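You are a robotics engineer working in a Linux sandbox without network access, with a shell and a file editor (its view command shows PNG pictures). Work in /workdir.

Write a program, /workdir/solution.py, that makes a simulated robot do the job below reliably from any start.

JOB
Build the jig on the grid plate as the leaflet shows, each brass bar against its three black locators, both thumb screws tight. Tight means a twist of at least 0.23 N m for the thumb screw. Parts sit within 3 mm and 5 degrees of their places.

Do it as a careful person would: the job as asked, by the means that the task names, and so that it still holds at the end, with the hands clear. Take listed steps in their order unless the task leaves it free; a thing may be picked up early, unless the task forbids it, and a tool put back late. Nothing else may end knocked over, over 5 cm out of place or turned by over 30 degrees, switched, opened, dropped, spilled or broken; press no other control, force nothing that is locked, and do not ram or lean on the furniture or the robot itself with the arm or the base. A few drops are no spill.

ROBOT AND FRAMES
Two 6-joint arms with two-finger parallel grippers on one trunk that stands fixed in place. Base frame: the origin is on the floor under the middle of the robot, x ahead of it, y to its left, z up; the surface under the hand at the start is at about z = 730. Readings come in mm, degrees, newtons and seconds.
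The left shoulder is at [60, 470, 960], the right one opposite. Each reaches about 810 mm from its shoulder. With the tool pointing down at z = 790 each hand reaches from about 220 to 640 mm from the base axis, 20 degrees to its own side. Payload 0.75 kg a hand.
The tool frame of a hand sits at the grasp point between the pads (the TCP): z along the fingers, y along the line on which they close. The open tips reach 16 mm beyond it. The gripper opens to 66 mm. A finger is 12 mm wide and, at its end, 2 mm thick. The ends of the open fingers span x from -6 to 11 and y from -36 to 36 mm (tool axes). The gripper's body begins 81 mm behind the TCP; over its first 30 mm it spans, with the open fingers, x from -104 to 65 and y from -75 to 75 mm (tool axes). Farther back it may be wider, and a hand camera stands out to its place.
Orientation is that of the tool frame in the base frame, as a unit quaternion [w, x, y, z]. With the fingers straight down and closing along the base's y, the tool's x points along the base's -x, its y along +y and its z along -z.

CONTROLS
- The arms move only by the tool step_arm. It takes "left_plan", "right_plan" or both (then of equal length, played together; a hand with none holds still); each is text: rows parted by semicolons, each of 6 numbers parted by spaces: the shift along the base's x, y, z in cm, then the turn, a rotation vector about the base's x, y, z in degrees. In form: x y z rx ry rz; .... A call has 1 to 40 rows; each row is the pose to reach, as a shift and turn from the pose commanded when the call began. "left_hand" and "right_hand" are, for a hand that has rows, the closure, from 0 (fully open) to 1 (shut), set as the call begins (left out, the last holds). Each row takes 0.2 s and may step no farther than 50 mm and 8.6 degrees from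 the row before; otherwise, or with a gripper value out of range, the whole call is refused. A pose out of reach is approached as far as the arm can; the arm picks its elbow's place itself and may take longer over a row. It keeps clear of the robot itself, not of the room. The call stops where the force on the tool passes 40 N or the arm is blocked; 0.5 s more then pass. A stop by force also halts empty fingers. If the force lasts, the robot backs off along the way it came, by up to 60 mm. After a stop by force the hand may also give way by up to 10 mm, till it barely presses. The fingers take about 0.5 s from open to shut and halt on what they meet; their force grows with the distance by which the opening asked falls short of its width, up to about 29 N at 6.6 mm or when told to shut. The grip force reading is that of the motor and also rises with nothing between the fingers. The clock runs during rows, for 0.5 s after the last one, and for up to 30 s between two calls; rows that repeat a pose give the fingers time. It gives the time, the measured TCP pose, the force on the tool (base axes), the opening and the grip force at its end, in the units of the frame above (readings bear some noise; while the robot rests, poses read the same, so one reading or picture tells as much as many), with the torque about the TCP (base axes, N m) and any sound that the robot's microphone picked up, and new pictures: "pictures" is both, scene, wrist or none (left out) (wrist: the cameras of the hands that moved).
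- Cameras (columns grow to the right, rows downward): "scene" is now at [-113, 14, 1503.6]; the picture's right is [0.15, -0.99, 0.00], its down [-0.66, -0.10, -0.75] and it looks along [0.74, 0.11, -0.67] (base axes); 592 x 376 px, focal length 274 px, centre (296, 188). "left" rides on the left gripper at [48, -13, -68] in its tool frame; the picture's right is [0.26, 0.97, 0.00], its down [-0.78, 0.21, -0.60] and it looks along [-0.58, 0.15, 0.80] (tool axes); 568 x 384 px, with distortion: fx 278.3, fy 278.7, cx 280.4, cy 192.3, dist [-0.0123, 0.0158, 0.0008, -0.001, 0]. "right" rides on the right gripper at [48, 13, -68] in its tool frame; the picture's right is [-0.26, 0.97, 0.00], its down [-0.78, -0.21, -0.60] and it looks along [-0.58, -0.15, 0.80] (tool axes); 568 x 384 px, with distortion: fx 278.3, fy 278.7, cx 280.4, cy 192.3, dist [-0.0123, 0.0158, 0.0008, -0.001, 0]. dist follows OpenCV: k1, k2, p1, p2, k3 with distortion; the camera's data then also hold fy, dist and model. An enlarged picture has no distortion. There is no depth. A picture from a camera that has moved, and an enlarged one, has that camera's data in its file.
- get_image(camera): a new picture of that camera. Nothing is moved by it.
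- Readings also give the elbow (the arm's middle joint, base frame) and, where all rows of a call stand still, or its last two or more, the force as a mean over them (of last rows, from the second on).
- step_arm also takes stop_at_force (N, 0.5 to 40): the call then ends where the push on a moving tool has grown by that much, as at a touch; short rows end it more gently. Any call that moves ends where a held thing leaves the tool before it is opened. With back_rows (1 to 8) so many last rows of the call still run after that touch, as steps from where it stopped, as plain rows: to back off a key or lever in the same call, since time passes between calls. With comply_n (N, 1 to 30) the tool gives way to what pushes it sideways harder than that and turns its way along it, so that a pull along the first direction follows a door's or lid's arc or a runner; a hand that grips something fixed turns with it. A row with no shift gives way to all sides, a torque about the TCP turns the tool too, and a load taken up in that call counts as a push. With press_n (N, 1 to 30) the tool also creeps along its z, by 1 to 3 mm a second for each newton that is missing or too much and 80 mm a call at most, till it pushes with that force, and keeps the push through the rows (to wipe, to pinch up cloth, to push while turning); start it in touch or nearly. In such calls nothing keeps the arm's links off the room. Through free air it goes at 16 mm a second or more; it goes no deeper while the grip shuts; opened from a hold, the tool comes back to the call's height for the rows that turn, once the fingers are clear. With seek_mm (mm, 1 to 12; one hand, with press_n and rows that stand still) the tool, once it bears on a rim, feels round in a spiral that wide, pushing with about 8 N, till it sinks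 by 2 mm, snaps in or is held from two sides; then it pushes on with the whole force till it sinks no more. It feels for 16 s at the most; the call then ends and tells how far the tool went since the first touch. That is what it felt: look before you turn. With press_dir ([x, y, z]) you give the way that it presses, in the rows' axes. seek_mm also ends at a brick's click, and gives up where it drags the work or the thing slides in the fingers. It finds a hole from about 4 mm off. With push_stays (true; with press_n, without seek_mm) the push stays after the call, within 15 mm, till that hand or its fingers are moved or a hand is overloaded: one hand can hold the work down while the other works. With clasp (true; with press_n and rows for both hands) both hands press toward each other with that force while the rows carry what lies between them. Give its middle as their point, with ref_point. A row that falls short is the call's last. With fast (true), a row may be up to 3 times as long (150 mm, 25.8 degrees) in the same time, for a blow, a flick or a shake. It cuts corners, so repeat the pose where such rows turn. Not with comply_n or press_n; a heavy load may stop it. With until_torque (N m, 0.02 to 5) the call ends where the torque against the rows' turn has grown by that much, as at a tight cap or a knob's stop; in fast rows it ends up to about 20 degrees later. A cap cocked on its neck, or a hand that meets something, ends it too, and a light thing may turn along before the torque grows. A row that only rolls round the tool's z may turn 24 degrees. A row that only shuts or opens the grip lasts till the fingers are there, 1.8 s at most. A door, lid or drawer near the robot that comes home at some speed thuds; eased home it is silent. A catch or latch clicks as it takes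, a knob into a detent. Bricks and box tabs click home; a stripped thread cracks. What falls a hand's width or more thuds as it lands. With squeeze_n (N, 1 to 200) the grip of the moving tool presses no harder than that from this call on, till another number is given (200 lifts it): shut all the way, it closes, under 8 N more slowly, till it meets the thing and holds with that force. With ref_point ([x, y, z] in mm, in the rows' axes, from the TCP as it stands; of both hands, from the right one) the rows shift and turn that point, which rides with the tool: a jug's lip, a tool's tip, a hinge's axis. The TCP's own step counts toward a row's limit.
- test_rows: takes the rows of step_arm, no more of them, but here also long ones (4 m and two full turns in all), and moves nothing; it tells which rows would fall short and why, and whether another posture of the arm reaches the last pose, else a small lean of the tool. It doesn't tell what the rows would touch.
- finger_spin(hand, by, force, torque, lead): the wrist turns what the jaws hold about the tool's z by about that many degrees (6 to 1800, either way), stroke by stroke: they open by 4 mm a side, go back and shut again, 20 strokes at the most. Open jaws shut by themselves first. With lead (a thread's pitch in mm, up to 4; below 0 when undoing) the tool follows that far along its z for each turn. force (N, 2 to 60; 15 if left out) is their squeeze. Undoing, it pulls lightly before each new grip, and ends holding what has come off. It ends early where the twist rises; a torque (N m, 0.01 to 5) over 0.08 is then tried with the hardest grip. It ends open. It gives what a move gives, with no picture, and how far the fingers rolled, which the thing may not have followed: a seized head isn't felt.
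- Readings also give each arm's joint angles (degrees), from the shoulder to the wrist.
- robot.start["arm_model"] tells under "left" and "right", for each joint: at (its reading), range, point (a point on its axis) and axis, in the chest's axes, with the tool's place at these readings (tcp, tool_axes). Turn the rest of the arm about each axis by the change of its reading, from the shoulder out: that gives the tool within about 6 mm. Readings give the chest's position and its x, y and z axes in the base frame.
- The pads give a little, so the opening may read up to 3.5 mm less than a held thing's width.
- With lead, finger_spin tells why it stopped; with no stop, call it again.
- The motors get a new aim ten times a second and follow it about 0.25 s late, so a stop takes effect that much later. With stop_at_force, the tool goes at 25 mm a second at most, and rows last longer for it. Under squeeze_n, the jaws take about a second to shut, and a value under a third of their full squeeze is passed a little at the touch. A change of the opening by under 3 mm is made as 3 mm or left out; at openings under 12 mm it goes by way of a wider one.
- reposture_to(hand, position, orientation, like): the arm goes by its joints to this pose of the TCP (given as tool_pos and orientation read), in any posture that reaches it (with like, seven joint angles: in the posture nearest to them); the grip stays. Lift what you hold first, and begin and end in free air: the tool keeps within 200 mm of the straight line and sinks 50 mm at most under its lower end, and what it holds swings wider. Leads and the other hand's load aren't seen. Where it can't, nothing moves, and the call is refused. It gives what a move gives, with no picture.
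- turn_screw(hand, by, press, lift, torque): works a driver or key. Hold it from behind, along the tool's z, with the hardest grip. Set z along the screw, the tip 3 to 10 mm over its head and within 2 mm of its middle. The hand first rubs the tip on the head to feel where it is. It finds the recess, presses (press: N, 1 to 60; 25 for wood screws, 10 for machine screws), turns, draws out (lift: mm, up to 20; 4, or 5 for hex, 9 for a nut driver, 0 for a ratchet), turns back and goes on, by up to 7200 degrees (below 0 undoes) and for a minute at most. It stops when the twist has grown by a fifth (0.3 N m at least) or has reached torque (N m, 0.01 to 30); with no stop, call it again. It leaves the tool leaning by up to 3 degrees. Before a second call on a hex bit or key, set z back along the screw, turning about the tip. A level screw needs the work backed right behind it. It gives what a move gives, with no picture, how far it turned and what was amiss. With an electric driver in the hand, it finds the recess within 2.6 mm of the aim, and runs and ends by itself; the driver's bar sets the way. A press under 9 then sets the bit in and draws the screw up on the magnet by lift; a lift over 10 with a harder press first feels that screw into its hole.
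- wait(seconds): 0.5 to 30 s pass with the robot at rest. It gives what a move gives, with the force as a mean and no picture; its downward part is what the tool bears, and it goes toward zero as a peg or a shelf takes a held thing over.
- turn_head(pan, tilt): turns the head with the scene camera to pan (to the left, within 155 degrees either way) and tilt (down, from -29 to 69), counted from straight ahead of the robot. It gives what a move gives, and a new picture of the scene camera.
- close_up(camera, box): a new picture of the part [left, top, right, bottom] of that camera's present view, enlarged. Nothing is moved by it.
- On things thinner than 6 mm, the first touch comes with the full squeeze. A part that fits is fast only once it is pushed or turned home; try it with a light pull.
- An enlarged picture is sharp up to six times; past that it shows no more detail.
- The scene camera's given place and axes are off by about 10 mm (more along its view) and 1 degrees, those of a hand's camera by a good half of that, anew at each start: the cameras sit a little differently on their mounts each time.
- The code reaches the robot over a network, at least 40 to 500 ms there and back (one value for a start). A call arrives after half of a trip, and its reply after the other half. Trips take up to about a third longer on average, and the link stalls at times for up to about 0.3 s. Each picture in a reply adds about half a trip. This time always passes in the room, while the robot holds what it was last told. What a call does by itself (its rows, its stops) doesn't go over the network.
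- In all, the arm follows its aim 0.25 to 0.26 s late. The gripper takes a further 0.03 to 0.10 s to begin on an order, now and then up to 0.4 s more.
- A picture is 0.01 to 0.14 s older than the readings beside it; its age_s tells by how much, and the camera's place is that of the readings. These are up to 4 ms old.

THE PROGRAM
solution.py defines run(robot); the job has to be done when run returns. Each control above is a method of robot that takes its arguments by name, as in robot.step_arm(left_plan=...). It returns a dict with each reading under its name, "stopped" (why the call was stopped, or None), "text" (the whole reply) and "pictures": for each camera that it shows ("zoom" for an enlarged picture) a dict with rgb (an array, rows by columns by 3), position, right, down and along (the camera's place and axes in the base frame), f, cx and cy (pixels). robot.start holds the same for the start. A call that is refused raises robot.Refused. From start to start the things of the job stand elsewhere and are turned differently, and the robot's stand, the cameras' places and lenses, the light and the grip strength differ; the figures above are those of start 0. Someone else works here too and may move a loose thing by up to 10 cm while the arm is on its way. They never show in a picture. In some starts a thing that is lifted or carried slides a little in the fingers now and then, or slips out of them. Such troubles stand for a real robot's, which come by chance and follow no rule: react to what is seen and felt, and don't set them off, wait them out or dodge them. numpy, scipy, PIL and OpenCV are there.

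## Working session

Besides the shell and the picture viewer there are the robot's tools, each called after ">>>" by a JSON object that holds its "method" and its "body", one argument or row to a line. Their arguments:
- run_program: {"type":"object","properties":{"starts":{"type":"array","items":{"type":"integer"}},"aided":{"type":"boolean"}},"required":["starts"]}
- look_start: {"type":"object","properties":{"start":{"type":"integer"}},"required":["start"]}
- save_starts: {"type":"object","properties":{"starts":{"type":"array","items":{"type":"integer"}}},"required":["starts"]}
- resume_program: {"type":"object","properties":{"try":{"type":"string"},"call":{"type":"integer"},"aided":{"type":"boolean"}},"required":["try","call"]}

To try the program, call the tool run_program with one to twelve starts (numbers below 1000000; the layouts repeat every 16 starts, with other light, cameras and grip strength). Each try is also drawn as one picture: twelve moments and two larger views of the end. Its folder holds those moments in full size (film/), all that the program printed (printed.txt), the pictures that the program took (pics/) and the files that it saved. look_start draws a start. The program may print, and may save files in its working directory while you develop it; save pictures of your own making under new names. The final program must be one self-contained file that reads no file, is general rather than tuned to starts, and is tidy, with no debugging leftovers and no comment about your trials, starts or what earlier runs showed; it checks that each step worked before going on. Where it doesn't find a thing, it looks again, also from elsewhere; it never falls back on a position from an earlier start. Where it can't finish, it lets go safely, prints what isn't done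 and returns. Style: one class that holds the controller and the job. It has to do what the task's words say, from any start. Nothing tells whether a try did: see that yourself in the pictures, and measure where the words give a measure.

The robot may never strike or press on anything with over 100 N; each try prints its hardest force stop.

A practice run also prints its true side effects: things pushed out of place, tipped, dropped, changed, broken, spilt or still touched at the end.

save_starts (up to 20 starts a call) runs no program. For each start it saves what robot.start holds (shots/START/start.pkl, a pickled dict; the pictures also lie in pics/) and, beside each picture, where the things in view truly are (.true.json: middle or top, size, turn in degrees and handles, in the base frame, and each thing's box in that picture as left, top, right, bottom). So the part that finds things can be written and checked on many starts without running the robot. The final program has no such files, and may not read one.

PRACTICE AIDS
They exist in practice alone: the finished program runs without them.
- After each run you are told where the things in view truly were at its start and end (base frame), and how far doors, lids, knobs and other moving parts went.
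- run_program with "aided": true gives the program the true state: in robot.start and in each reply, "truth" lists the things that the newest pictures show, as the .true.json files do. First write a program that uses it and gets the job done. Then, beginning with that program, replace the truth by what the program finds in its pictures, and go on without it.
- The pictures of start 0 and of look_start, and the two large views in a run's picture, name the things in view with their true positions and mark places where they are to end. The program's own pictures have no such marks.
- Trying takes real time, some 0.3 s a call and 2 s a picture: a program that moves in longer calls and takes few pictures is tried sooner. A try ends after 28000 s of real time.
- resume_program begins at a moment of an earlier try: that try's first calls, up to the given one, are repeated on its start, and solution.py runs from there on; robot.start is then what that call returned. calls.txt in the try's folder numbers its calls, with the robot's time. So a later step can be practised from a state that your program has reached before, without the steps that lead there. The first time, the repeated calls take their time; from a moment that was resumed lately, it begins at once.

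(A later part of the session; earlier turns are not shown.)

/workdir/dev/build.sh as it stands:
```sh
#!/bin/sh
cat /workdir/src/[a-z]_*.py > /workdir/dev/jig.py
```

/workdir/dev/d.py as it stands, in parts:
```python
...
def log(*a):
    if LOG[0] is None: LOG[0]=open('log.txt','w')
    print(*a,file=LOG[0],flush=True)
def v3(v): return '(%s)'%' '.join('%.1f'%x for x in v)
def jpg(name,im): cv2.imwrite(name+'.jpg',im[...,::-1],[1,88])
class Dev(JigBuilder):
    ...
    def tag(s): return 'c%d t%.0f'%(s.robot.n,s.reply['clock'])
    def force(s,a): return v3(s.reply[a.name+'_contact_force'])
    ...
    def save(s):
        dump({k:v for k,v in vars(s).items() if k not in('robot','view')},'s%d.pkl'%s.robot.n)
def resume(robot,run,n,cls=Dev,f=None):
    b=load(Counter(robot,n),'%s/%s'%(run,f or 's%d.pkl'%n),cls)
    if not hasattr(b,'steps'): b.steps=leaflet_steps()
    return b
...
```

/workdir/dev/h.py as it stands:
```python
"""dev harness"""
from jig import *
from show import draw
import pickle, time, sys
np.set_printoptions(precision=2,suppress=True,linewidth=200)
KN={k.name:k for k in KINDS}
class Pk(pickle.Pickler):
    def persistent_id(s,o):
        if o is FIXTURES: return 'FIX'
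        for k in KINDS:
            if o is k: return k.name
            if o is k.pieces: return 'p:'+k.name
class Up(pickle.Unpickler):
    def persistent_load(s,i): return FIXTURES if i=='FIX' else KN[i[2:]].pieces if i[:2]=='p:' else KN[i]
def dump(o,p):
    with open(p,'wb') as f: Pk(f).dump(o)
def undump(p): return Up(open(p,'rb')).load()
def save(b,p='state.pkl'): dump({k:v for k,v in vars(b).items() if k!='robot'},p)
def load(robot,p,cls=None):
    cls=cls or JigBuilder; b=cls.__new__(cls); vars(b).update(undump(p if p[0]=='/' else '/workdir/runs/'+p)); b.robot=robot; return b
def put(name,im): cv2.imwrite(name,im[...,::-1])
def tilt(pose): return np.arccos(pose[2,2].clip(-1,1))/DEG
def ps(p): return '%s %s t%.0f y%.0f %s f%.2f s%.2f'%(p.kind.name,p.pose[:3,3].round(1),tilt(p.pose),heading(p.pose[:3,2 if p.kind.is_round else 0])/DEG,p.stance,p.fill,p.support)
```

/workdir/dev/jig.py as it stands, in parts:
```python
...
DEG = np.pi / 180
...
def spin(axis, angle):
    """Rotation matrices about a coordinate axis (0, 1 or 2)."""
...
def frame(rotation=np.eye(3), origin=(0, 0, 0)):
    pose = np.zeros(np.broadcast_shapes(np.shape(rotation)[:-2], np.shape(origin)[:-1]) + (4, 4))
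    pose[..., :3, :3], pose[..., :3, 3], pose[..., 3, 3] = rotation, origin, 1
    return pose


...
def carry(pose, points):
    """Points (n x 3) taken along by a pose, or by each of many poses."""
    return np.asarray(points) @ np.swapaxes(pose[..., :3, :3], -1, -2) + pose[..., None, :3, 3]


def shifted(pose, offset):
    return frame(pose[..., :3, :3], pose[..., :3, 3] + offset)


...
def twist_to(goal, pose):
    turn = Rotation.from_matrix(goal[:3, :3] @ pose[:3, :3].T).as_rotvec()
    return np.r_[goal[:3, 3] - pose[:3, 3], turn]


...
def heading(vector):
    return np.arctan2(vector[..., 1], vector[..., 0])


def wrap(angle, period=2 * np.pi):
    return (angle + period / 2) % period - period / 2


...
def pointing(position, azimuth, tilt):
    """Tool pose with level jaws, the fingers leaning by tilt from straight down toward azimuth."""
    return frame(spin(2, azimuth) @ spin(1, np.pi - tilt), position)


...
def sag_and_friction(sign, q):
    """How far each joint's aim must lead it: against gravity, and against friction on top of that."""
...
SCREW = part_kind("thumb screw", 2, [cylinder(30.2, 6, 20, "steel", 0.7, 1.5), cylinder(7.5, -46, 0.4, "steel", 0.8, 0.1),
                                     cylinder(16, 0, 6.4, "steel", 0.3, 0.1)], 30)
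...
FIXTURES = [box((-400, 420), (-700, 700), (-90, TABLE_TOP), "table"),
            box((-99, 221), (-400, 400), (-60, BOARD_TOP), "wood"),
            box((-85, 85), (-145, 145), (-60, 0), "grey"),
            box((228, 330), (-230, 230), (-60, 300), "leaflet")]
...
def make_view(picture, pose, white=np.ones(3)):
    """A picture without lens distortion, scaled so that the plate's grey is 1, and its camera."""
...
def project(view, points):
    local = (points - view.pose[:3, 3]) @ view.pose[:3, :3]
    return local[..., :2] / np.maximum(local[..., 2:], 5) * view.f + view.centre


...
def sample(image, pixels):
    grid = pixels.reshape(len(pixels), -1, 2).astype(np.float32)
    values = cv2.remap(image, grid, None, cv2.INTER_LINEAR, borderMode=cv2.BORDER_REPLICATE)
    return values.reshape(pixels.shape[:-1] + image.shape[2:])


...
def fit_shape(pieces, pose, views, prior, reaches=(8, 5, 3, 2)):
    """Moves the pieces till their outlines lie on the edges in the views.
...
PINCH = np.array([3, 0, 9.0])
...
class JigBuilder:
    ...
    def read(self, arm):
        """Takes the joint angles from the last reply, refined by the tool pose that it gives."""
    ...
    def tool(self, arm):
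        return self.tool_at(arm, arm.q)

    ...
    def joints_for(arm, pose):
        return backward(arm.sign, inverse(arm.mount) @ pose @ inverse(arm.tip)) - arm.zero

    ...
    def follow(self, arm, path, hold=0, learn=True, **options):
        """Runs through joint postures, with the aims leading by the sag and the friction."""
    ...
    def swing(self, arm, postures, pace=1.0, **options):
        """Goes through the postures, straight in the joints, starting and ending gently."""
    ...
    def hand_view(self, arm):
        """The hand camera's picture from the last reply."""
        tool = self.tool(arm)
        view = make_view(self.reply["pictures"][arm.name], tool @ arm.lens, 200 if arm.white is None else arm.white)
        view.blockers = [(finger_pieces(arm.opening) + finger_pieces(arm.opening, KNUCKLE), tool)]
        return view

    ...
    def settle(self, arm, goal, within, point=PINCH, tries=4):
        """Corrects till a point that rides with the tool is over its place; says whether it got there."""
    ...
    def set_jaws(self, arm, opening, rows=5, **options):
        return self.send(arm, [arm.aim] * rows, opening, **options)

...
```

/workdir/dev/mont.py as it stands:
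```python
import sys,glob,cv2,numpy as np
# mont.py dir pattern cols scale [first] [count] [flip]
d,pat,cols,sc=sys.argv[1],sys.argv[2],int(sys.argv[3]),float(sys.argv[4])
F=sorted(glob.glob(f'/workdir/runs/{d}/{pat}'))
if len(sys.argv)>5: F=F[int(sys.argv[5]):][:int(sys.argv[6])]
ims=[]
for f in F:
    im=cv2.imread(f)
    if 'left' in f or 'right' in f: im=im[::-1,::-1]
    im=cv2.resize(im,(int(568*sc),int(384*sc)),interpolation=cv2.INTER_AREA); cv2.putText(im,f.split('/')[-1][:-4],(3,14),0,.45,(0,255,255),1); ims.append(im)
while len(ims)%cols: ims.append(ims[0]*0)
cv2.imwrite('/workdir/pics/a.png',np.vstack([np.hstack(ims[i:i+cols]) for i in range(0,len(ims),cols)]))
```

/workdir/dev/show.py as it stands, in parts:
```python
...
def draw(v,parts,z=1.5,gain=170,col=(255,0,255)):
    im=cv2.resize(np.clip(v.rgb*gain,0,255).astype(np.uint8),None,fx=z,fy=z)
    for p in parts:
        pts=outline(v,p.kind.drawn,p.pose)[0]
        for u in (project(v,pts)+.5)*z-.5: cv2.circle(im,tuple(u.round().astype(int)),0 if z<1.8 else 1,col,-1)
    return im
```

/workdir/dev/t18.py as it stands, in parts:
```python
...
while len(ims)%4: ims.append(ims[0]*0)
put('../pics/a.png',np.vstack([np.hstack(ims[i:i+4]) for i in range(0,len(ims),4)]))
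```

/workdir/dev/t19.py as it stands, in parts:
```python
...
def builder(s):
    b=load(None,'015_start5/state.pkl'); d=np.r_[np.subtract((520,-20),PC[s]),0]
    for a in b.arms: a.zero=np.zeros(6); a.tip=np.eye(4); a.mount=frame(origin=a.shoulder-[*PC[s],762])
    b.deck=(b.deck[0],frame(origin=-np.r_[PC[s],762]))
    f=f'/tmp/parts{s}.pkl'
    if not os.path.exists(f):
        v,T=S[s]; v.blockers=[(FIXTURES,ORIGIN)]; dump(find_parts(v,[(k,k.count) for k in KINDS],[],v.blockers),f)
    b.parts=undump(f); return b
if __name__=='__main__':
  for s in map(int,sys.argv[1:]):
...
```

>>> {"method": "resume_program", "body": {
  "try": "022_start5",
  "call": 239,
  "aided": true
}}

```text
start 5: the program crashed; ended at 591 s after 6 calls; force stops 0; side effects: grid screw is still touched; picture: runs/023_start5/film.png
truly, at the start (base frame, mm): rest pad middle [459.0, 170.0, 756.0], turned -90.0 degrees; rest pad middle [384.0, 54.0, 742.0], turned 177.0 degrees; locator middle [521.0, 170.0, 763.0], turned -90.0 degrees; locator middle [489.0, 230.0, 763.0], turned 127.0 degrees; locator middle [521.0, 290.0, 763.0], turned -90.0 degrees; heel post middle [394.0, 284.0, 750.0], turned 91.0 degrees; brass bar middle [624.0, 190.0, 750.0], turned -90.0 degrees; strap clamp middle [656.0, 299.0, 748.0], turned -108.0 degrees; rest pad middle [388.0, -373.0, 742.0], turned -60.0 degrees; rest pad middle [479.0, -428.0, 742.0], turned -86.0 degrees; locator middle [521.0, -210.0, 763.0], turned -90.0 degrees; locator middle [403.0, -249.0, 749.0], turned -106.0 degrees; locator middle [521.0, -330.0, 763.0], turned -90.0 degrees; heel post middle [375.0, -184.0, 750.0], turned 169.0 degrees; brass bar middle [624.0, -230.0, 750.0], turned -90.0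 degrees; strap clamp middle [681.0, -320.0, 748.0], turned 31.0 degrees
truly, at the end (base frame, mm): rest pad middle [459.0, 170.0, 756.0], turned -90.0 degrees; rest pad middle [384.0, 54.0, 742.0], turned 177.0 degrees; locator middle [550.0, -49.0, 769.0], turned -170.0 degrees; locator middle [490.0, -50.0, 769.0], turned -10.0 degrees; locator middle [521.0, 290.0, 763.0], turned -90.0 degrees; heel post middle [520.0, -140.0, 770.0], turned 153.0 degrees; brass bar middle [516.0, -79.0, 782.0], turned 90.0 degrees; strap clamp middle [656.0, 299.0, 748.0], turned -108.0 degrees; locator middle [580.0, -80.0, 769.0], turned -138.0 degrees; locator middle [403.0, -249.0, 749.0], turned -106.0 degrees; locator middle [521.0, -330.0, 763.0], turned -90.0 degrees; heel post middle [375.0, -184.0, 750.0], turned 169.0 degrees; brass bar middle [624.0, -230.0, 750.0], turned -90.0 degrees; strap clamp middle [519.0, -110.0, 796.0], turned 90.0 degrees; datum ball middle [387.0, 211.0, 754.0], turned 23.0 degrees; setting post middle [374.0, -111.0, 756.0], turned 150.0 degrees
Traceback (most recent call last):
  File "solution.py", line 31, in run
    z=truth(b)[0][3]-762-7
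      ~~~~~~~~^^^
IndexError: list index out of range
```

```bash
cd /workdir; cat runs/023_start5/log.txt | cut -c1-330
```

```text
held [  0.65 -90.22  44.47] 0.16048287398153013
10 [-105.  110.]
20 [-95.  95.]
30 [-90.  90.]
now -42.600701295505154
c240 t573 first miss (-0.1 -0.4 2.2) (0.0 -0.2 -0.1) F (-17.3 -16.7 0.5) T [0.44, -0.17, 0.13] [] [([519.0, -110.0], 90.0, 0, 802.0)]  []
c245 t590 stroke 0 w28.8 miss (-0.7 -0.2 4.3) (0.3 -0.4 0.1) F (-14.8 -16.1 3.8) T [0.22, -0.17, 0.16] [] [([519.0, -110.0], 90.0, 0, 802.0)]  []
```

```bash
cd /workdir; tail -8 runs/023_start5/calls.txt; ls runs/023_start5/pics; python dev/mont.py 023_start5 'pics/*right.png' 2 1
```

```text
238 569.3 s step_arm
239 571.0 s step_arm
240 573.3 s step_arm
241 575.4 s step_arm
242 581.2 s step_arm
243 582.4 s step_arm
244 584.0 s step_arm
245 590.5 s step_arm
287_right.json
287_right.png
288_right.json
288_right.png
293_right.json
293_right.png
```

View /workdir/pics/a.png

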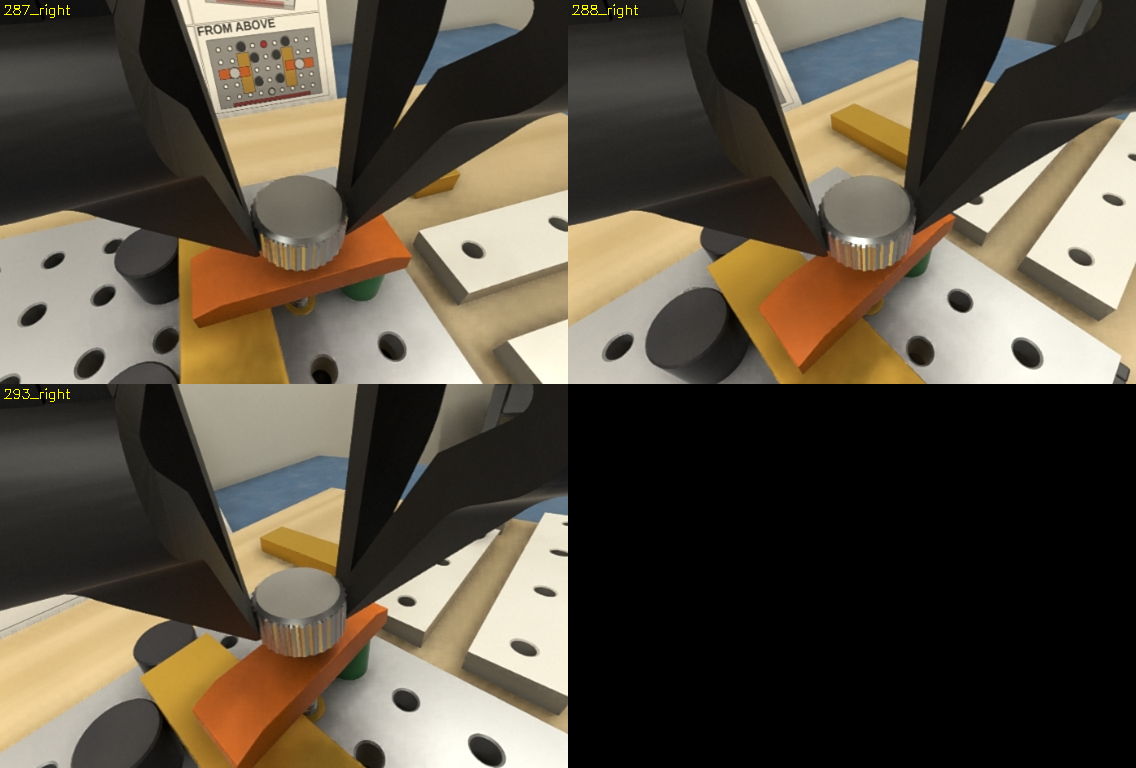

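```bash
cd /workdir/dev; cat > ../solution.py <<'E'
import sys; sys.path.insert(0,'/workdir/dev')
from d import *
def truth(b,name='screw'):
    return [(t['name'],t['centre'],t['yaw']) for t in b.reply.get('truth',[]) if name in t['name'] and abs(t['centre'][1]+110)<20]
def run(robot):
    b=resume(robot,'022_start5',239); arm=b.arms[1]
    arm.held.in_hand=load(None,'022_start5/s229.pkl').arms[1].held.in_hand
    axis=np.array([0,-90,0.]); screw=arm.held
    def about(tool,a): return frame(spin(2,a),axis)@frame(origin=-axis)@tool
    def arc(tool,a0,a1): return b.joints_for(arm,np.array([about(tool,a) for a in np.linspace(a0,a1,12)]))
    def rep(t,goal):
        m=twist_to(b.tool(arm),goal); log(b.tag(),t,'miss',v3(m[:3]),v3(m[3:]/DEG),'F',b.force(arm),'T',b.reply['right_ft_torque'],truth(b),truth(b,'strap'),b.reply['stopped'] or '',[l for l in b.reply['text'].split('\n') if 'ound' in l])
    def height(z):
        v=b.hand_view(arm); start=frame(origin=(0,-90,z))
        pose,s=fit_shape([SCREW.drawn[0],SCREW.drawn[-1]],start,[v],lambda p:twist_to(p,start)/[.5,.5,5,.01,.01,.01],(8,5,3,2)); jpg('h%d'%b.robot.n,draw(v,[Record(kind=SCREW,pose=pose)]))
        log('    head',v3(pose[:3,3]),'%.2f %.2f'%(pose[2,3],s),truth(b)); return pose[2,3]
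    T=b.T; out=heading(axis-arm.mount[:3,3]); now=wrap(heading(T[:3,2])-out)
    T=shifted(T,2*Z)
    b.swing(arm,[arc(T,0,-80*DEG-now)],hold=2,learn=False,pictures='wrist'); rep('first',about(T,-80*DEG-now))
    log([(t['name'],t['centre']) for t in b.reply['truth']])
    z=45; arm.held=None
    for k in range(16):
        G=pointing([0,-90,z+13],out,15*DEG)@frame(origin=-PINCH)
        b.set_jaws(arm,46,rows=2)
        b.swing(arm,[arc(G,-80*DEG,80*DEG)],hold=2,pictures='wrist'); z=np.clip(height(z),40,46); b.settle(arm,about(G,80*DEG),1.5,tries=2)
        b.set_jaws(arm,0,rows=4); w=arm.opening
        G2=shifted(G,-3*Z)
        ok=b.swing(arm,[arc(G2,80*DEG,-80*DEG)],hold=2,learn=False,until_torque=.3); rep('stroke %d w%.1f'%(k,w),about(G2,-80*DEG))
        b.save()
        if not ok: break
    log(b.reply['text'])
E
```

```text
(no output)
```

>>> {"method": "resume_program", "body": {
  "try": "022_start5",
  "call": 239,
  "aided": true
}}

```text
start 5: the program ran to its end; ended at 746 s after 40 calls; force stops 0; side effects: grid screw is still touched; picture: runs/024_start5/film.png
truly, at the start (base frame, mm): rest pad middle [459.0, 170.0, 756.0], turned -90.0 degrees; rest pad middle [384.0, 54.0, 742.0], turned 177.0 degrees; locator middle [521.0, 170.0, 763.0], turned -90.0 degrees; locator middle [489.0, 230.0, 763.0], turned 127.0 degrees; locator middle [521.0, 290.0, 763.0], turned -90.0 degrees; heel post middle [394.0, 284.0, 750.0], turned 91.0 degrees; brass bar middle [624.0, 190.0, 750.0], turned -90.0 degrees; strap clamp middle [656.0, 299.0, 748.0], turned -108.0 degrees; rest pad middle [388.0, -373.0, 742.0], turned -60.0 degrees; rest pad middle [479.0, -428.0, 742.0], turned -86.0 degrees; locator middle [521.0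, -210.0, 763.0], turned -90.0 degrees; locator middle [403.0, -249.0, 749.0], turned -106.0 degrees; locator middle [521.0, -330.0, 763.0], turned -90.0 degrees; heel post middle [375.0, -184.0, 750.0], turned 169.0 degrees; brass bar middle [624.0, -230.0, 750.0], turned -90.0 degrees; strap clamp middle [681.0, -320.0, 748.0], turned 31.0 degrees
truly, at the end (base frame, mm): rest pad middle [459.0, 170.0, 756.0], turned -90.0 degrees; rest pad middle [384.0, 54.0, 742.0], turned 177.0 degrees; locator middle [549.0, -50.0, 769.0], turned -170.0 degrees; locator middle [489.0, -50.0, 769.0], turned -11.0 degrees; locator middle [521.0, 290.0, 763.0], turned -90.0 degrees; heel post middle [519.0, -140.0, 770.0], turned 153.0 degrees; brass bar middle [515.0, -79.0, 782.0], turned 90.0 degrees; strap clamp middle [656.0, 299.0, 748.0], turned -108.0 degrees; locator middle [579.0, -80.0, 769.0], turned -138.0 degrees; locator middle [403.0, -249.0, 749.0], turned -106.0 degrees; locator middle [521.0, -330.0, 763.0], turned -90.0 degrees; heel post middle [375.0, -184.0, 750.0], turned 169.0 degrees; brass bar middle [624.0, -230.0, 750.0], turned -90.0 degrees; strap clamp middle [518.0, -110.0, 796.0], turned 89.0 degrees; datum ball middle [387.0, 211.0, 754.0], turned 23.0 degrees; setting post middle [374.0, -111.0, 756.0], turned 150.0 degrees
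```

```bash
cd /workdir; grep -v '^left\|^chest\|^head' runs/024_start5/log.txt | cut -c1-530
```

```text
c240 t574 first miss (-0.1 -0.2 2.3) (0.0 -0.3 -0.0) F (-19.2 -17.1 0.4) T [0.42, -0.24, 0.16] [] [('strap clamp', [519.0, -110.0, 796.0], 90.0)]  []
[('rest pad', [459.0, 170.0, 756.0]), ('rest pad', [384.0, 54.0, 742.0]), ('locator', [550.0, -49.0, 769.0]), ('locator', [490.0, -50.0, 769.0]), ('locator', [521.0, 290.0, 763.0]), ('heel post', [520.0, -140.0, 770.0]), ('brass bar', [516.0, -79.0, 782.0]), ('strap clamp', [656.0, 299.0, 748.0]), ('locator', [580.0, -80.0, 769.0]), ('locator', [403.0, -249.0, 749.0]), ('locator', [521.0, -330.0, 763.0]), ('heel post', [375.0, -184.0, 750.0]), ('brass bar', [624.0, -230.0, 750.0]), ('strap clamp', [519.0, -110.0, 796.0]), ('
    head (-0.1 -89.5 44.5) 44.48 0.67 []
c245 t594 stroke 0 w28.8 miss (-1.0 -0.1 3.5) (0.3 -0.7 0.5) F (-13.5 -13.8 2.6) T [-0.09, 0.31, 0.17] [] [('strap clamp', [519.0, -110.0, 796.0], 90.0)]  []
    head (-0.4 -89.5 43.9) 43.93 0.67 []
c250 t614 stroke 1 w28.8 miss (-1.4 0.1 2.8) (-0.0 -0.4 0.0) F (-17.1 -15.9 3.2) T [0.23, -0.31, 0.18] [] [('strap clamp', [519.0, -110.0, 796.0], 89.0)]  []
    head (-0.5 -89.5 43.5) 43.54 0.66 []
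c254 t634 stroke 2 w28.5 miss (-0.9 -0.8 2.6) (0.2 -0.4 0.3) F (-14.7 -13.9 3.4) T [0.04, 0.27, 0.17] [] [('strap clamp', [518.0, -110.0, 796.0], 89.0)]  []
    head (-0.8 -89.6 42.8) 42.75 0.63 []
c259 t654 stroke 3 w28.5 miss (-1.8 0.3 2.2) (0.0 0.0 -0.0) F (-17.6 -15.9 4.4) T [0.31, 0.03, 0.15] [] [('strap clamp', [518.0, -110.0, 796.0], 89.0)]  []
    head (-0.7 -89.7 42.2) 42.18 0.64 []
c263 t672 stroke 4 w28.5 miss (-0.8 -1.1 2.6) (0.0 -0.1 0.2) F (-14.9 -14.6 3.0) T [0.02, 0.18, 0.2] [] [('strap clamp', [518.0, -110.0, 796.0], 89.0)]  []
    head (-0.8 -89.7 41.8) 41.84 0.66 []
c267 t689 stroke 5 w28.8 miss (-1.1 -0.7 1.5) (-0.3 -0.1 0.2) F (-15.0 -15.2 3.2) T [0.02, 0.12, 0.17] [] [('strap clamp', [518.0, -110.0, 796.0], 89.0)]  []
    head (-0.9 -89.7 41.0) 41.05 0.63 []
c271 t709 stroke 6 w28.5 miss (-0.8 -0.6 1.9) (-0.1 0.0 0.2) F (-15.7 -16.3 3.4) T [0.24, 0.03, 0.16] [] [('strap clamp', [518.0, -110.0, 796.0], 89.0)]  []
    head (-0.6 -89.7 40.6) 40.64 0.63 []
c275 t726 stroke 7 w28.5 miss (-0.9 -0.6 1.6) (0.0 0.3 0.2) F (-17.3 -16.1 2.6) T [0.37, -0.12, 0.19] [] [('strap clamp', [518.0, -110.0, 796.0], 89.0)]  []
    head (-0.7 -89.7 40.0) 40.04 0.68 []
c279 t746 stroke 8 w28.8 miss (0.4 -1.4 2.7) (-0.3 -0.0 1.3) F (8.5 9.4 1.6) T [0.34, -0.02, 0.03] [] [('strap clamp', [518.0, -110.0, 796.0], 89.0)] stopped in row 25 (right hand): the torque grew by the amount asked; the commanded pose is now the measured one []
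clock: 745.5
right_tool_pos: [520.8, -112.7, 823.9]
right_orientation: [0.112, 0.349, 0.929, -0.048]
right_contact_force: [8.5, 9.4, 1.6]
right_ft_torque: [0.34, -0.02, 0.03]
right_gripper_width: 28.5
right_gripper_force: 32.9
right_joint angles: [42.5, 56.8, 0.0, 44.0, -14.2, 78.7, 86.4]
right_elbow: [269.0, -278.1, 1074.0]
right joints allow a turn about the tool's z of: [90.0, -260.0]
stopped in row 25 (right hand): the torque grew by the amount asked; the commanded pose is now the measured one
```

```bash
cd /workdir/dev; cat > ../solution.py <<'E'
import sys; sys.path.insert(0,'/workdir/dev')
from d import *
def run(robot):
    b=resume(robot,'024_start5',279); arm=b.arms[1]; b.reply=robot.start; b.read(arm); arm.aim=arm.q+sag_and_friction(1,arm.q)[0]
    axis=np.array([-.7,-89.7,0.])
    def about(tool,a): return frame(spin(2,a),axis)@frame(origin=-axis)@tool
    def arc(tool,a0,a1): return b.joints_for(arm,np.array([about(tool,a) for a in np.linspace(a0,a1,12)]))
    def rep(t,goal):
        m=twist_to(b.tool(arm),goal); F=np.array(b.reply['right_contact_force']); T=np.array(b.reply['right_ft_torque']); r=(b.tool(arm)[:3,3]-axis)/1000
        log(b.tag(),t,'miss',v3(m[:3]),v3(m[3:]/DEG),'F',b.force(arm),'Tz',T[2],'axis %.2f'%(T[2]+np.cross(r,F)[2]),'w',arm.opening,b.reply['stopped'] or '',[l for l in b.reply['text'].split('\n') if not l.startswith(('left','right','chest','head','clock'))])
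    out=heading(axis-arm.mount[:3,3]); log('at',wrap(heading(b.tool(arm)[:3,2])-out)/DEG)
    G=pointing(axis+53*Z,out,15*DEG)@frame(origin=-PINCH)
    now=wrap(heading(b.tool(arm)[:3,2])-out)
    b.set_jaws(arm,46,rows=2)
    b.swing(arm,[arc(G,now,60*DEG)],hold=2); b.swing(arm,[arc(G,60*DEG,50*DEG)],hold=2); rep('free',about(G,50*DEG)); b.settle(arm,about(G,50*DEG),1,tries=2)
    b.set_jaws(arm,0,rows=4,pictures='wrist'); rep('shut',about(G,50*DEG))
    A=[50,48,46,44,42,40,37,34,30,25,20,10,0,-15,-30,-50]
    for a0,a1 in zip(A,A[1:]):
        b.follow(arm,arc(G,a0*DEG,a1*DEG)[3::4],hold=2,learn=False,pictures='wrist'); rep('to %d'%a1,about(G,a1*DEG))
E
```

```text
(no output)
```

>>> {"method": "resume_program", "body": {
  "try": "024_start5",
  "call": 279,
  "aided": true
}}

```text
start 5: the program ran to its end; ended at 783 s after 21 calls; force stops 0; side effects: grid screw is still touched; picture: runs/025_start5/film.png
truly, at the start (base frame, mm): rest pad middle [459.0, 170.0, 756.0], turned -90.0 degrees; rest pad middle [384.0, 54.0, 742.0], turned 177.0 degrees; locator middle [521.0, 170.0, 763.0], turned -90.0 degrees; locator middle [489.0, 230.0, 763.0], turned 127.0 degrees; locator middle [521.0, 290.0, 763.0], turned -90.0 degrees; heel post middle [394.0, 284.0, 750.0], turned 91.0 degrees; brass bar middle [624.0, 190.0, 750.0], turned -90.0 degrees; strap clamp middle [656.0, 299.0, 748.0], turned -108.0 degrees; rest pad middle [388.0, -373.0, 742.0], turned -60.0 degrees; rest pad middle [479.0, -428.0, 742.0], turned -86.0 degrees; locator middle [521.0, -210.0, 763.0], turned -90.0 degrees; locator middle [403.0, -249.0, 749.0], turned -106.0 degrees; locator middle [521.0, -330.0, 763.0], turned -90.0 degrees; heel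 post middle [375.0, -184.0, 750.0], turned 169.0 degrees; brass bar middle [624.0, -230.0, 750.0], turned -90.0 degrees; strap clamp middle [681.0, -320.0, 748.0], turned 31.0 degrees
truly, at the end (base frame, mm): rest pad middle [459.0, 170.0, 756.0], turned -90.0 degrees; rest pad middle [384.0, 54.0, 742.0], turned 177.0 degrees; locator middle [549.0, -50.0, 769.0], turned -170.0 degrees; locator middle [489.0, -50.0, 769.0], turned -11.0 degrees; locator middle [521.0, 290.0, 763.0], turned -90.0 degrees; heel post middle [519.0, -140.0, 770.0], turned 153.0 degrees; brass bar middle [515.0, -80.0, 782.0], turned 90.0 degrees; strap clamp middle [656.0, 299.0, 748.0], turned -108.0 degrees; locator middle [403.0, -249.0, 749.0], turned -106.0 degrees; locator middle [521.0, -330.0, 763.0], turned -90.0 degrees; heel post middle [375.0, -184.0, 750.0], turned 169.0 degrees; brass bar middle [624.0, -230.0, 750.0], turned -90.0 degrees; strap clamp middle [518.0, -110.0, 796.0], turned 90.0 degrees; datum ball middle [387.0, 211.0, 754.0], turned 23.0 degrees; setting post middle [374.0, -111.0, 756.0], turned 150.0 degrees; thumb screw middle [378.0, 358.0, 745.0], turned 20.0 degrees
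```

```bash
cd /workdir; cat runs/025_start5/log.txt | cut -c1-230; python - <<'E'
import cv2,numpy as np,glob
F=sorted(glob.glob('/workdir/runs/025_start5/pics/*right.png'))[-16:]
a=[cv2.resize(cv2.imread(f)[::-1,::-1][150:310,200:400],None,fx=1.5,fy=1.5) for f in F]
cv2.imwrite('/workdir/pics/a.png',np.vstack([np.hstack(a[i:i+4]) for i in range(0,16,4)]))
E
```

```text
at -79.5345634697468
c282 t754 free miss (0.8 0.3 -1.3) (0.1 -0.3 0.6) F (17.1 10.7 -3.0) Tz 0.14 axis 0.13 w 45.6  []
c285 t758 shut miss (0.4 0.7 0.5) (0.2 -0.3 -0.1) F (2.1 1.6 -0.8) Tz 0.0 axis -0.00 w 28.8  []
c286 t760 to 48 miss (0.3 0.6 0.5) (-0.2 -0.3 0.5) F (16.9 9.7 0.4) Tz 0.38 axis 0.36 w 28.8  []
c287 t762 to 46 miss (0.4 0.7 0.5) (0.1 -0.6 0.8) F (17.2 10.6 -0.3) Tz 0.44 axis 0.42 w 28.8  []
c288 t763 to 44 miss (0.5 0.7 0.5) (-0.2 -0.5 1.2) F (14.6 8.9 0.2) Tz 0.43 axis 0.42 w 28.8  []
c289 t765 to 42 miss (0.5 0.8 0.3) (-0.3 -0.6 0.9) F (16.0 8.9 0.9) Tz 0.45 axis 0.43 w 28.8  []
c290 t767 to 40 miss (0.6 0.8 0.6) (-0.2 -0.6 1.2) F (15.4 9.2 0.1) Tz 0.48 axis 0.47 w 28.8  []
c291 t768 to 37 miss (0.5 0.8 0.5) (-0.2 -0.8 1.0) F (11.2 5.3 0.7) Tz 0.43 axis 0.42 w 28.8  []
c292 t770 to 34 miss (0.7 0.9 0.4) (-0.4 -0.5 1.0) F (12.7 7.9 -0.1) Tz 0.46 axis 0.45 w 28.8  []
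c293 t772 to 30 miss (0.7 0.7 0.4) (-0.3 -0.6 0.9) F (4.9 2.4 -0.2) Tz 0.39 axis 0.39 w 28.8  []
c294 t773 to 25 miss (0.9 0.7 0.2) (-0.4 -0.5 0.7) F (15.3 10.2 -0.4) Tz 0.39 axis 0.38 w 28.8  []
c295 t775 to 20 miss (1.0 0.7 0.2) (-0.3 -0.7 0.9) F (5.4 2.9 0.7) Tz 0.46 axis 0.46 w 28.5  []
c296 t776 to 10 miss (1.2 0.4 0.3) (-0.5 -0.5 0.9) F (10.8 5.8 0.6) Tz 0.57 axis 0.57 w 28.5  []
c297 t778 to 0 miss (0.8 -0.1 0.0) (-0.4 -0.6 0.6) F (15.1 10.9 -0.6) Tz 0.43 axis 0.44 w 28.8  []
c298 t780 to -15 miss (1.4 -0.2 0.0) (-0.7 -0.6 1.0) F (-11.6 -10.9 1.2) Tz 0.54 axis 0.52 w 28.8  []
c299 t781 to -30 miss (1.2 -0.5 0.0) (-0.6 -0.2 0.7) F (-12.5 -11.8 2.0) Tz 0.46 axis 0.43 w 28.5  []
c300 t783 to -50 miss (1.2 -0.9 0.0) (-0.7 0.1 0.4) F (1.1 0.4 4.4) Tz 0.27 axis 0.27 w 28.8  []
```

View /workdir/pics/a.png

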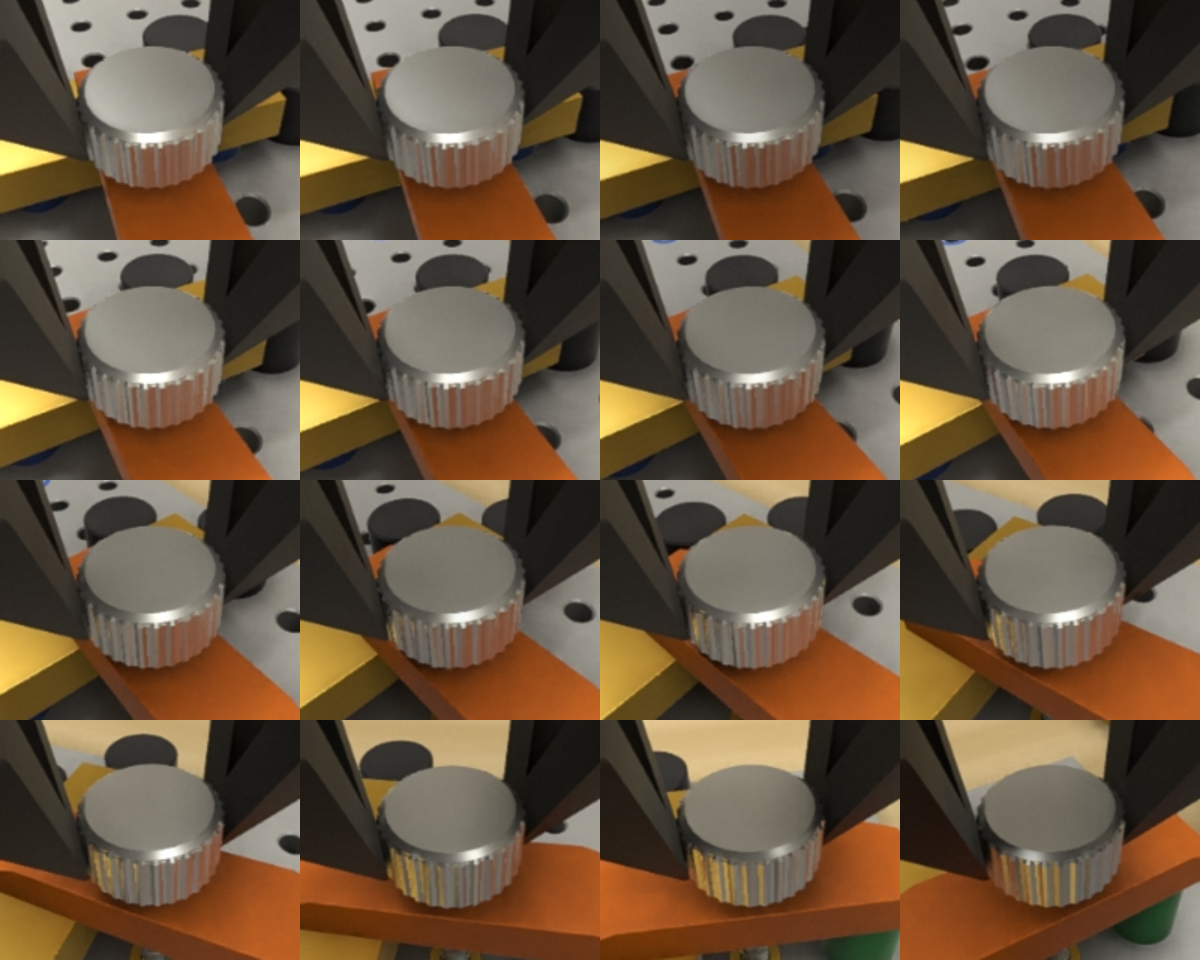

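```bash
cd /workdir/dev; cat > t22.py <<'E'
from d import *
import glob,json
b=load(None,'024_start5/s279.pkl'); arm=b.arms[1]
F=sorted(glob.glob('/workdir/runs/025_start5/pics/*right.png'))[-16:]
A=[50,48,46,44,42,40,37,34,30,25,20,10,0,-15,-30,-50]
G=pointing([0,0,53],0,15*DEG)@frame(origin=-PINCH); rows=[]
for f,a in zip(F,A):
    j=json.load(open(f[:-4]+'.json')); pic=dict(b.reply['pictures'].get('right',{})) if b.reply.get('pictures') else {}
    pic.update(j); pic['rgb']=cv2.imread(f)[...,::-1]; pic.setdefault('f',j.get('fx'))
    v=make_view(pic,G@arm.lens,arm.white); start=frame(origin=(0,0,40))
    pose,s=fit_shape([SCREW.drawn[0],SCREW.drawn[-1]],start,[v],lambda p:twist_to(p,start)/[3,3,3,.01,.01,.01],(8,5,3,2))
    th=np.arange(130,231,.25)*DEG; zz=np.arange(9,17,.25)
    P=np.stack([15*np.cos(th)[None]+0*zz[:,None],15*np.sin(th)[None]+0*zz[:,None],zz[:,None]+0*th[None]],-1)+pose[:3,3]
    im=sample(v.rgb,project(v,P)); rows.append(im); g=im.mean((0,2)); g=(g-gaussian_filter1d(g,30))*np.hanning(len(g))
    sp=[abs((g*np.exp(-1j*n*th)).sum()) for n in range(20,50)]; n=20+int(np.argmax(sp))
    print(a,round(s,2),n,[round(np.angle((g*np.exp(-1j*m*th)).sum())/m/DEG,1) for m in (28,30,32,36)])
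put('../pics/a.png',np.clip(cv2.resize(np.vstack(rows),None,fx=2,fy=1.3)*200,0,255).astype(np.uint8))
E
python t22.py
```

```text
50 0.63 28 [np.float64(-1.2), np.float64(-0.9), np.float64(0.5), np.float64(3.1)]
48 0.62 29 [np.float64(-1.5), np.float64(-1.4), np.float64(-0.3), np.float64(3.2)]
46 0.59 28 [np.float64(-2.3), np.float64(-2.3), np.float64(-2.4), np.float64(3.2)]
44 0.58 28 [np.float64(-2.2), np.float64(-2.2), np.float64(-2.1), np.float64(2.8)]
42 0.62 28 [np.float64(-2.6), np.float64(-2.5), np.float64(-2.2), np.float64(2.2)]
40 0.62 29 [np.float64(-2.9), np.float64(-2.8), np.float64(-2.6), np.float64(1.9)]
37 0.6 28 [np.float64(-3.6), np.float64(-3.7), np.float64(-2.9), np.float64(-0.1)]
34 0.62 27 [np.float64(6.2), np.float64(5.4), np.float64(4.6), np.float64(-1.8)]
30 0.62 29 [np.float64(3.2), np.float64(3.2), np.float64(3.0), np.float64(4.3)]
25 0.58 27 [np.float64(-1.7), np.float64(-1.6), np.float64(-1.4), np.float64(-1.1)]
20 0.56 27 [np.float64(-5.4), np.float64(-5.6), np.float64(4.2), np.float64(-4.8)]
10 0.6 36 [np.float64(3.9), np.float64(3.8), np.float64(-0.7), np.float64(-0.7)]
0 0.58 28 [np.float64(6.2), np.float64(5.4), np.float64(3.3), np.float64(0.6)]
-15 0.52 28 [np.float64(4.8), np.float64(4.4), np.float64(-4.7), np.float64(-2.4)]
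-30 0.52 24 [np.float64(4.7), np.float64(3.2), np.float64(-0.7), np.float64(0.4)]
-50 0.59 22 [np.float64(-1.1), np.float64(-1.0), np.float64(-0.3), np.float64(0.9)]
```

View /workdir/pics/a.png

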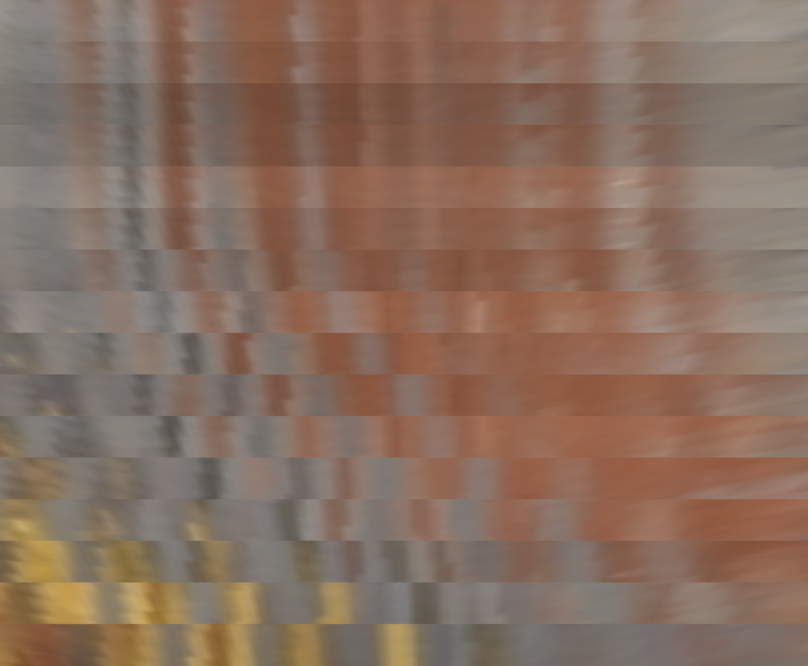

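```bash
cd /workdir/dev
cat > top.py <<'E'
from d import *
def top(parts,S=.75,extra=()):
    im=np.full((int(500*S),int(1000*S),3),255,np.uint8); P=lambda p:np.c_[(500-p[:,1])*S,(250-p[:,0])*S].astype(np.int32)
    for f in FIXTURES[1:]: cv2.polylines(im,[cv2.convexHull(P(f.points))],True,(150,150,150))
    C=dict(blue=(0,0,255),green=(0,150,0),red=(255,0,0),orange=(255,120,0),brass=(190,160,0),black=(0,0,0),steel=(120,120,160))
    for p in parts:
        for pc in p.kind.pieces: cv2.fillConvexPoly(im,cv2.convexHull(P(carry(p.pose,pc.points))),C[pc.colour])
    for pts in extra: cv2.polylines(im,[cv2.convexHull(P(pts))],True,(255,0,255))
    return im
if __name__=='__main__':
    from t19 import builder
    ims=[]
    for s in map(int,sys.argv[1:]):
        im=top(builder(s).parts)[:300]; cv2.putText(im,str(s),(5,20),0,.7,(0,0,0),2); ims.append(im)
    put('../pics/a.png',np.vstack([np.hstack(ims[i:i+2]) for i in range(0,len(ims),2)]))
E
ls /tmp/parts*; OMP_NUM_THREADS=1 python top.py 5 6 7 8 9 10 13 15
```

```text
/tmp/parts0.pkl
/tmp/parts1.pkl
/tmp/parts10.pkl
/tmp/parts11.pkl
/tmp/parts12.pkl
/tmp/parts13.pkl
/tmp/parts14.pkl
/tmp/parts15.pkl
/tmp/parts2.pkl
/tmp/parts3.pkl
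/tmp/parts4.pkl
/tmp/parts5.pkl
/tmp/parts6.pkl
/tmp/parts7.pkl
/tmp/parts8.pkl
/tmp/parts9.pkl
```

View /workdir/pics/a.png

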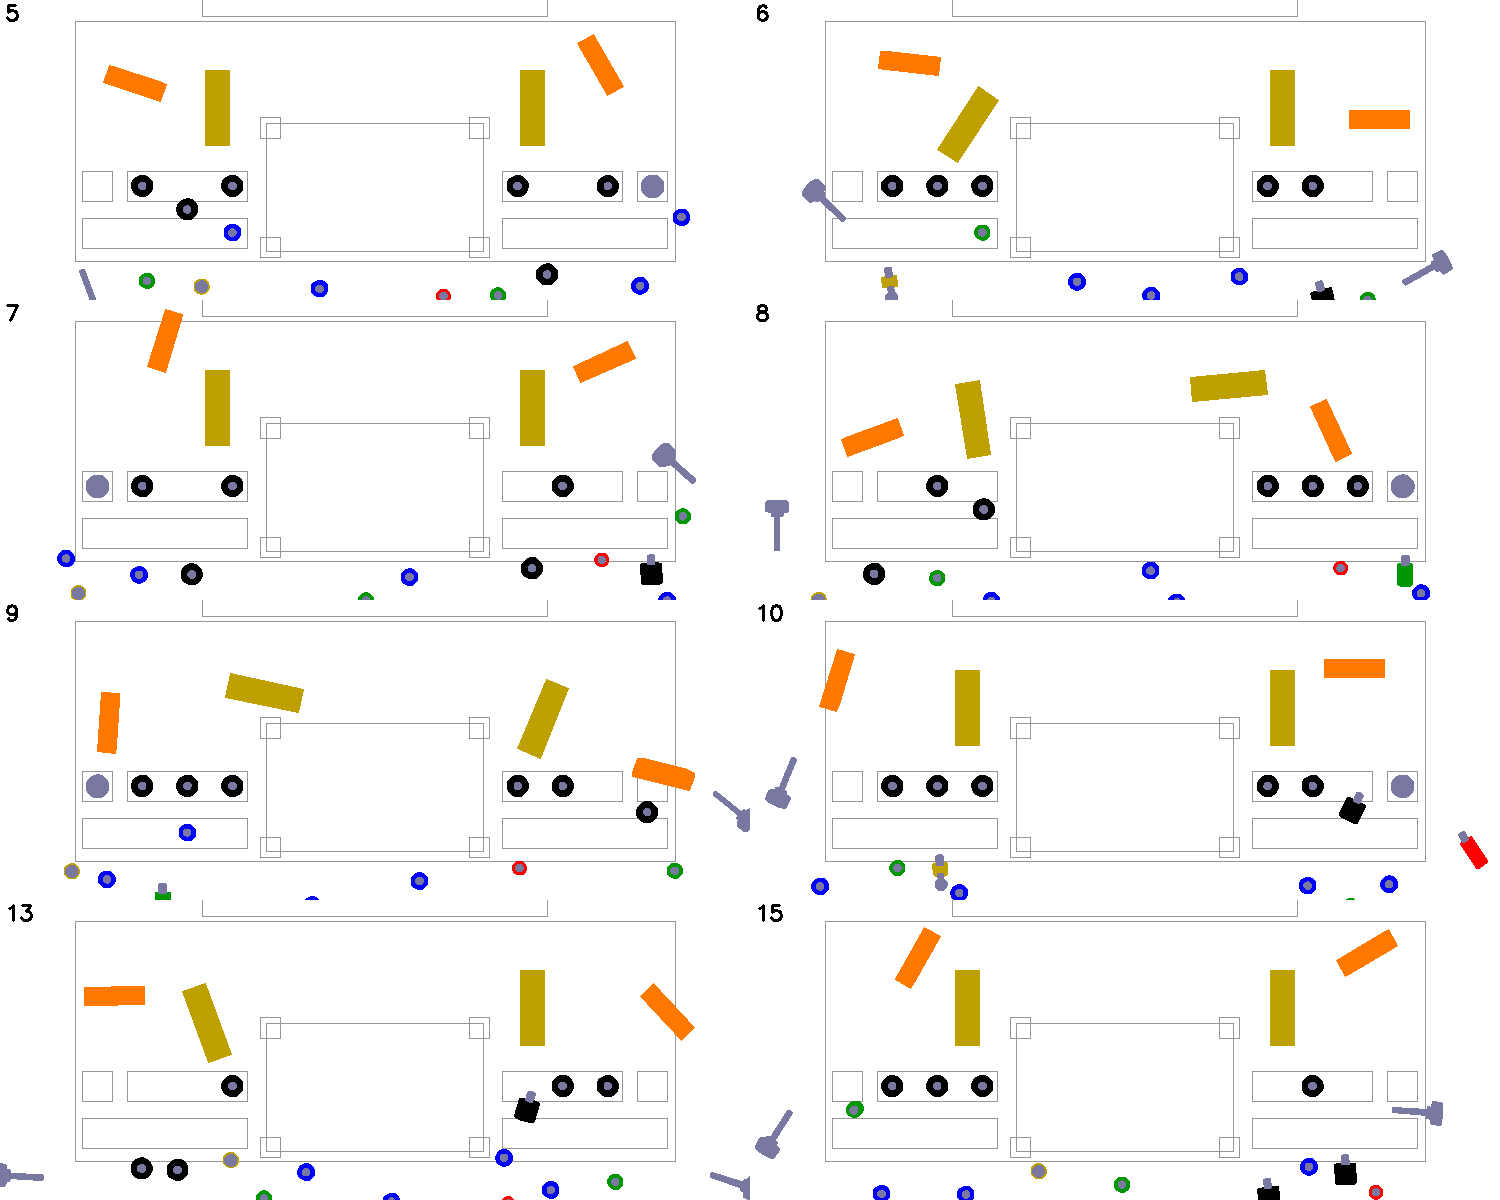

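```bash
cd /workdir; python - <<'E'
import cv2,numpy as np,glob
F=['runs/022_start5/k0208_look.jpg','runs/022_start5/k0214_hand.jpg','runs/021_start5/k0193_look.jpg','runs/021_start5/k0178_look.jpg']
a=[cv2.resize(cv2.imread(f),None,fx=.8,fy=.8)[::-1,::-1] for f in F]
cv2.imwrite('/workdir/pics/a.png',np.vstack([np.hstack(a[:2]),np.hstack(a[2:])]))
E
```

```text
(no output)
```

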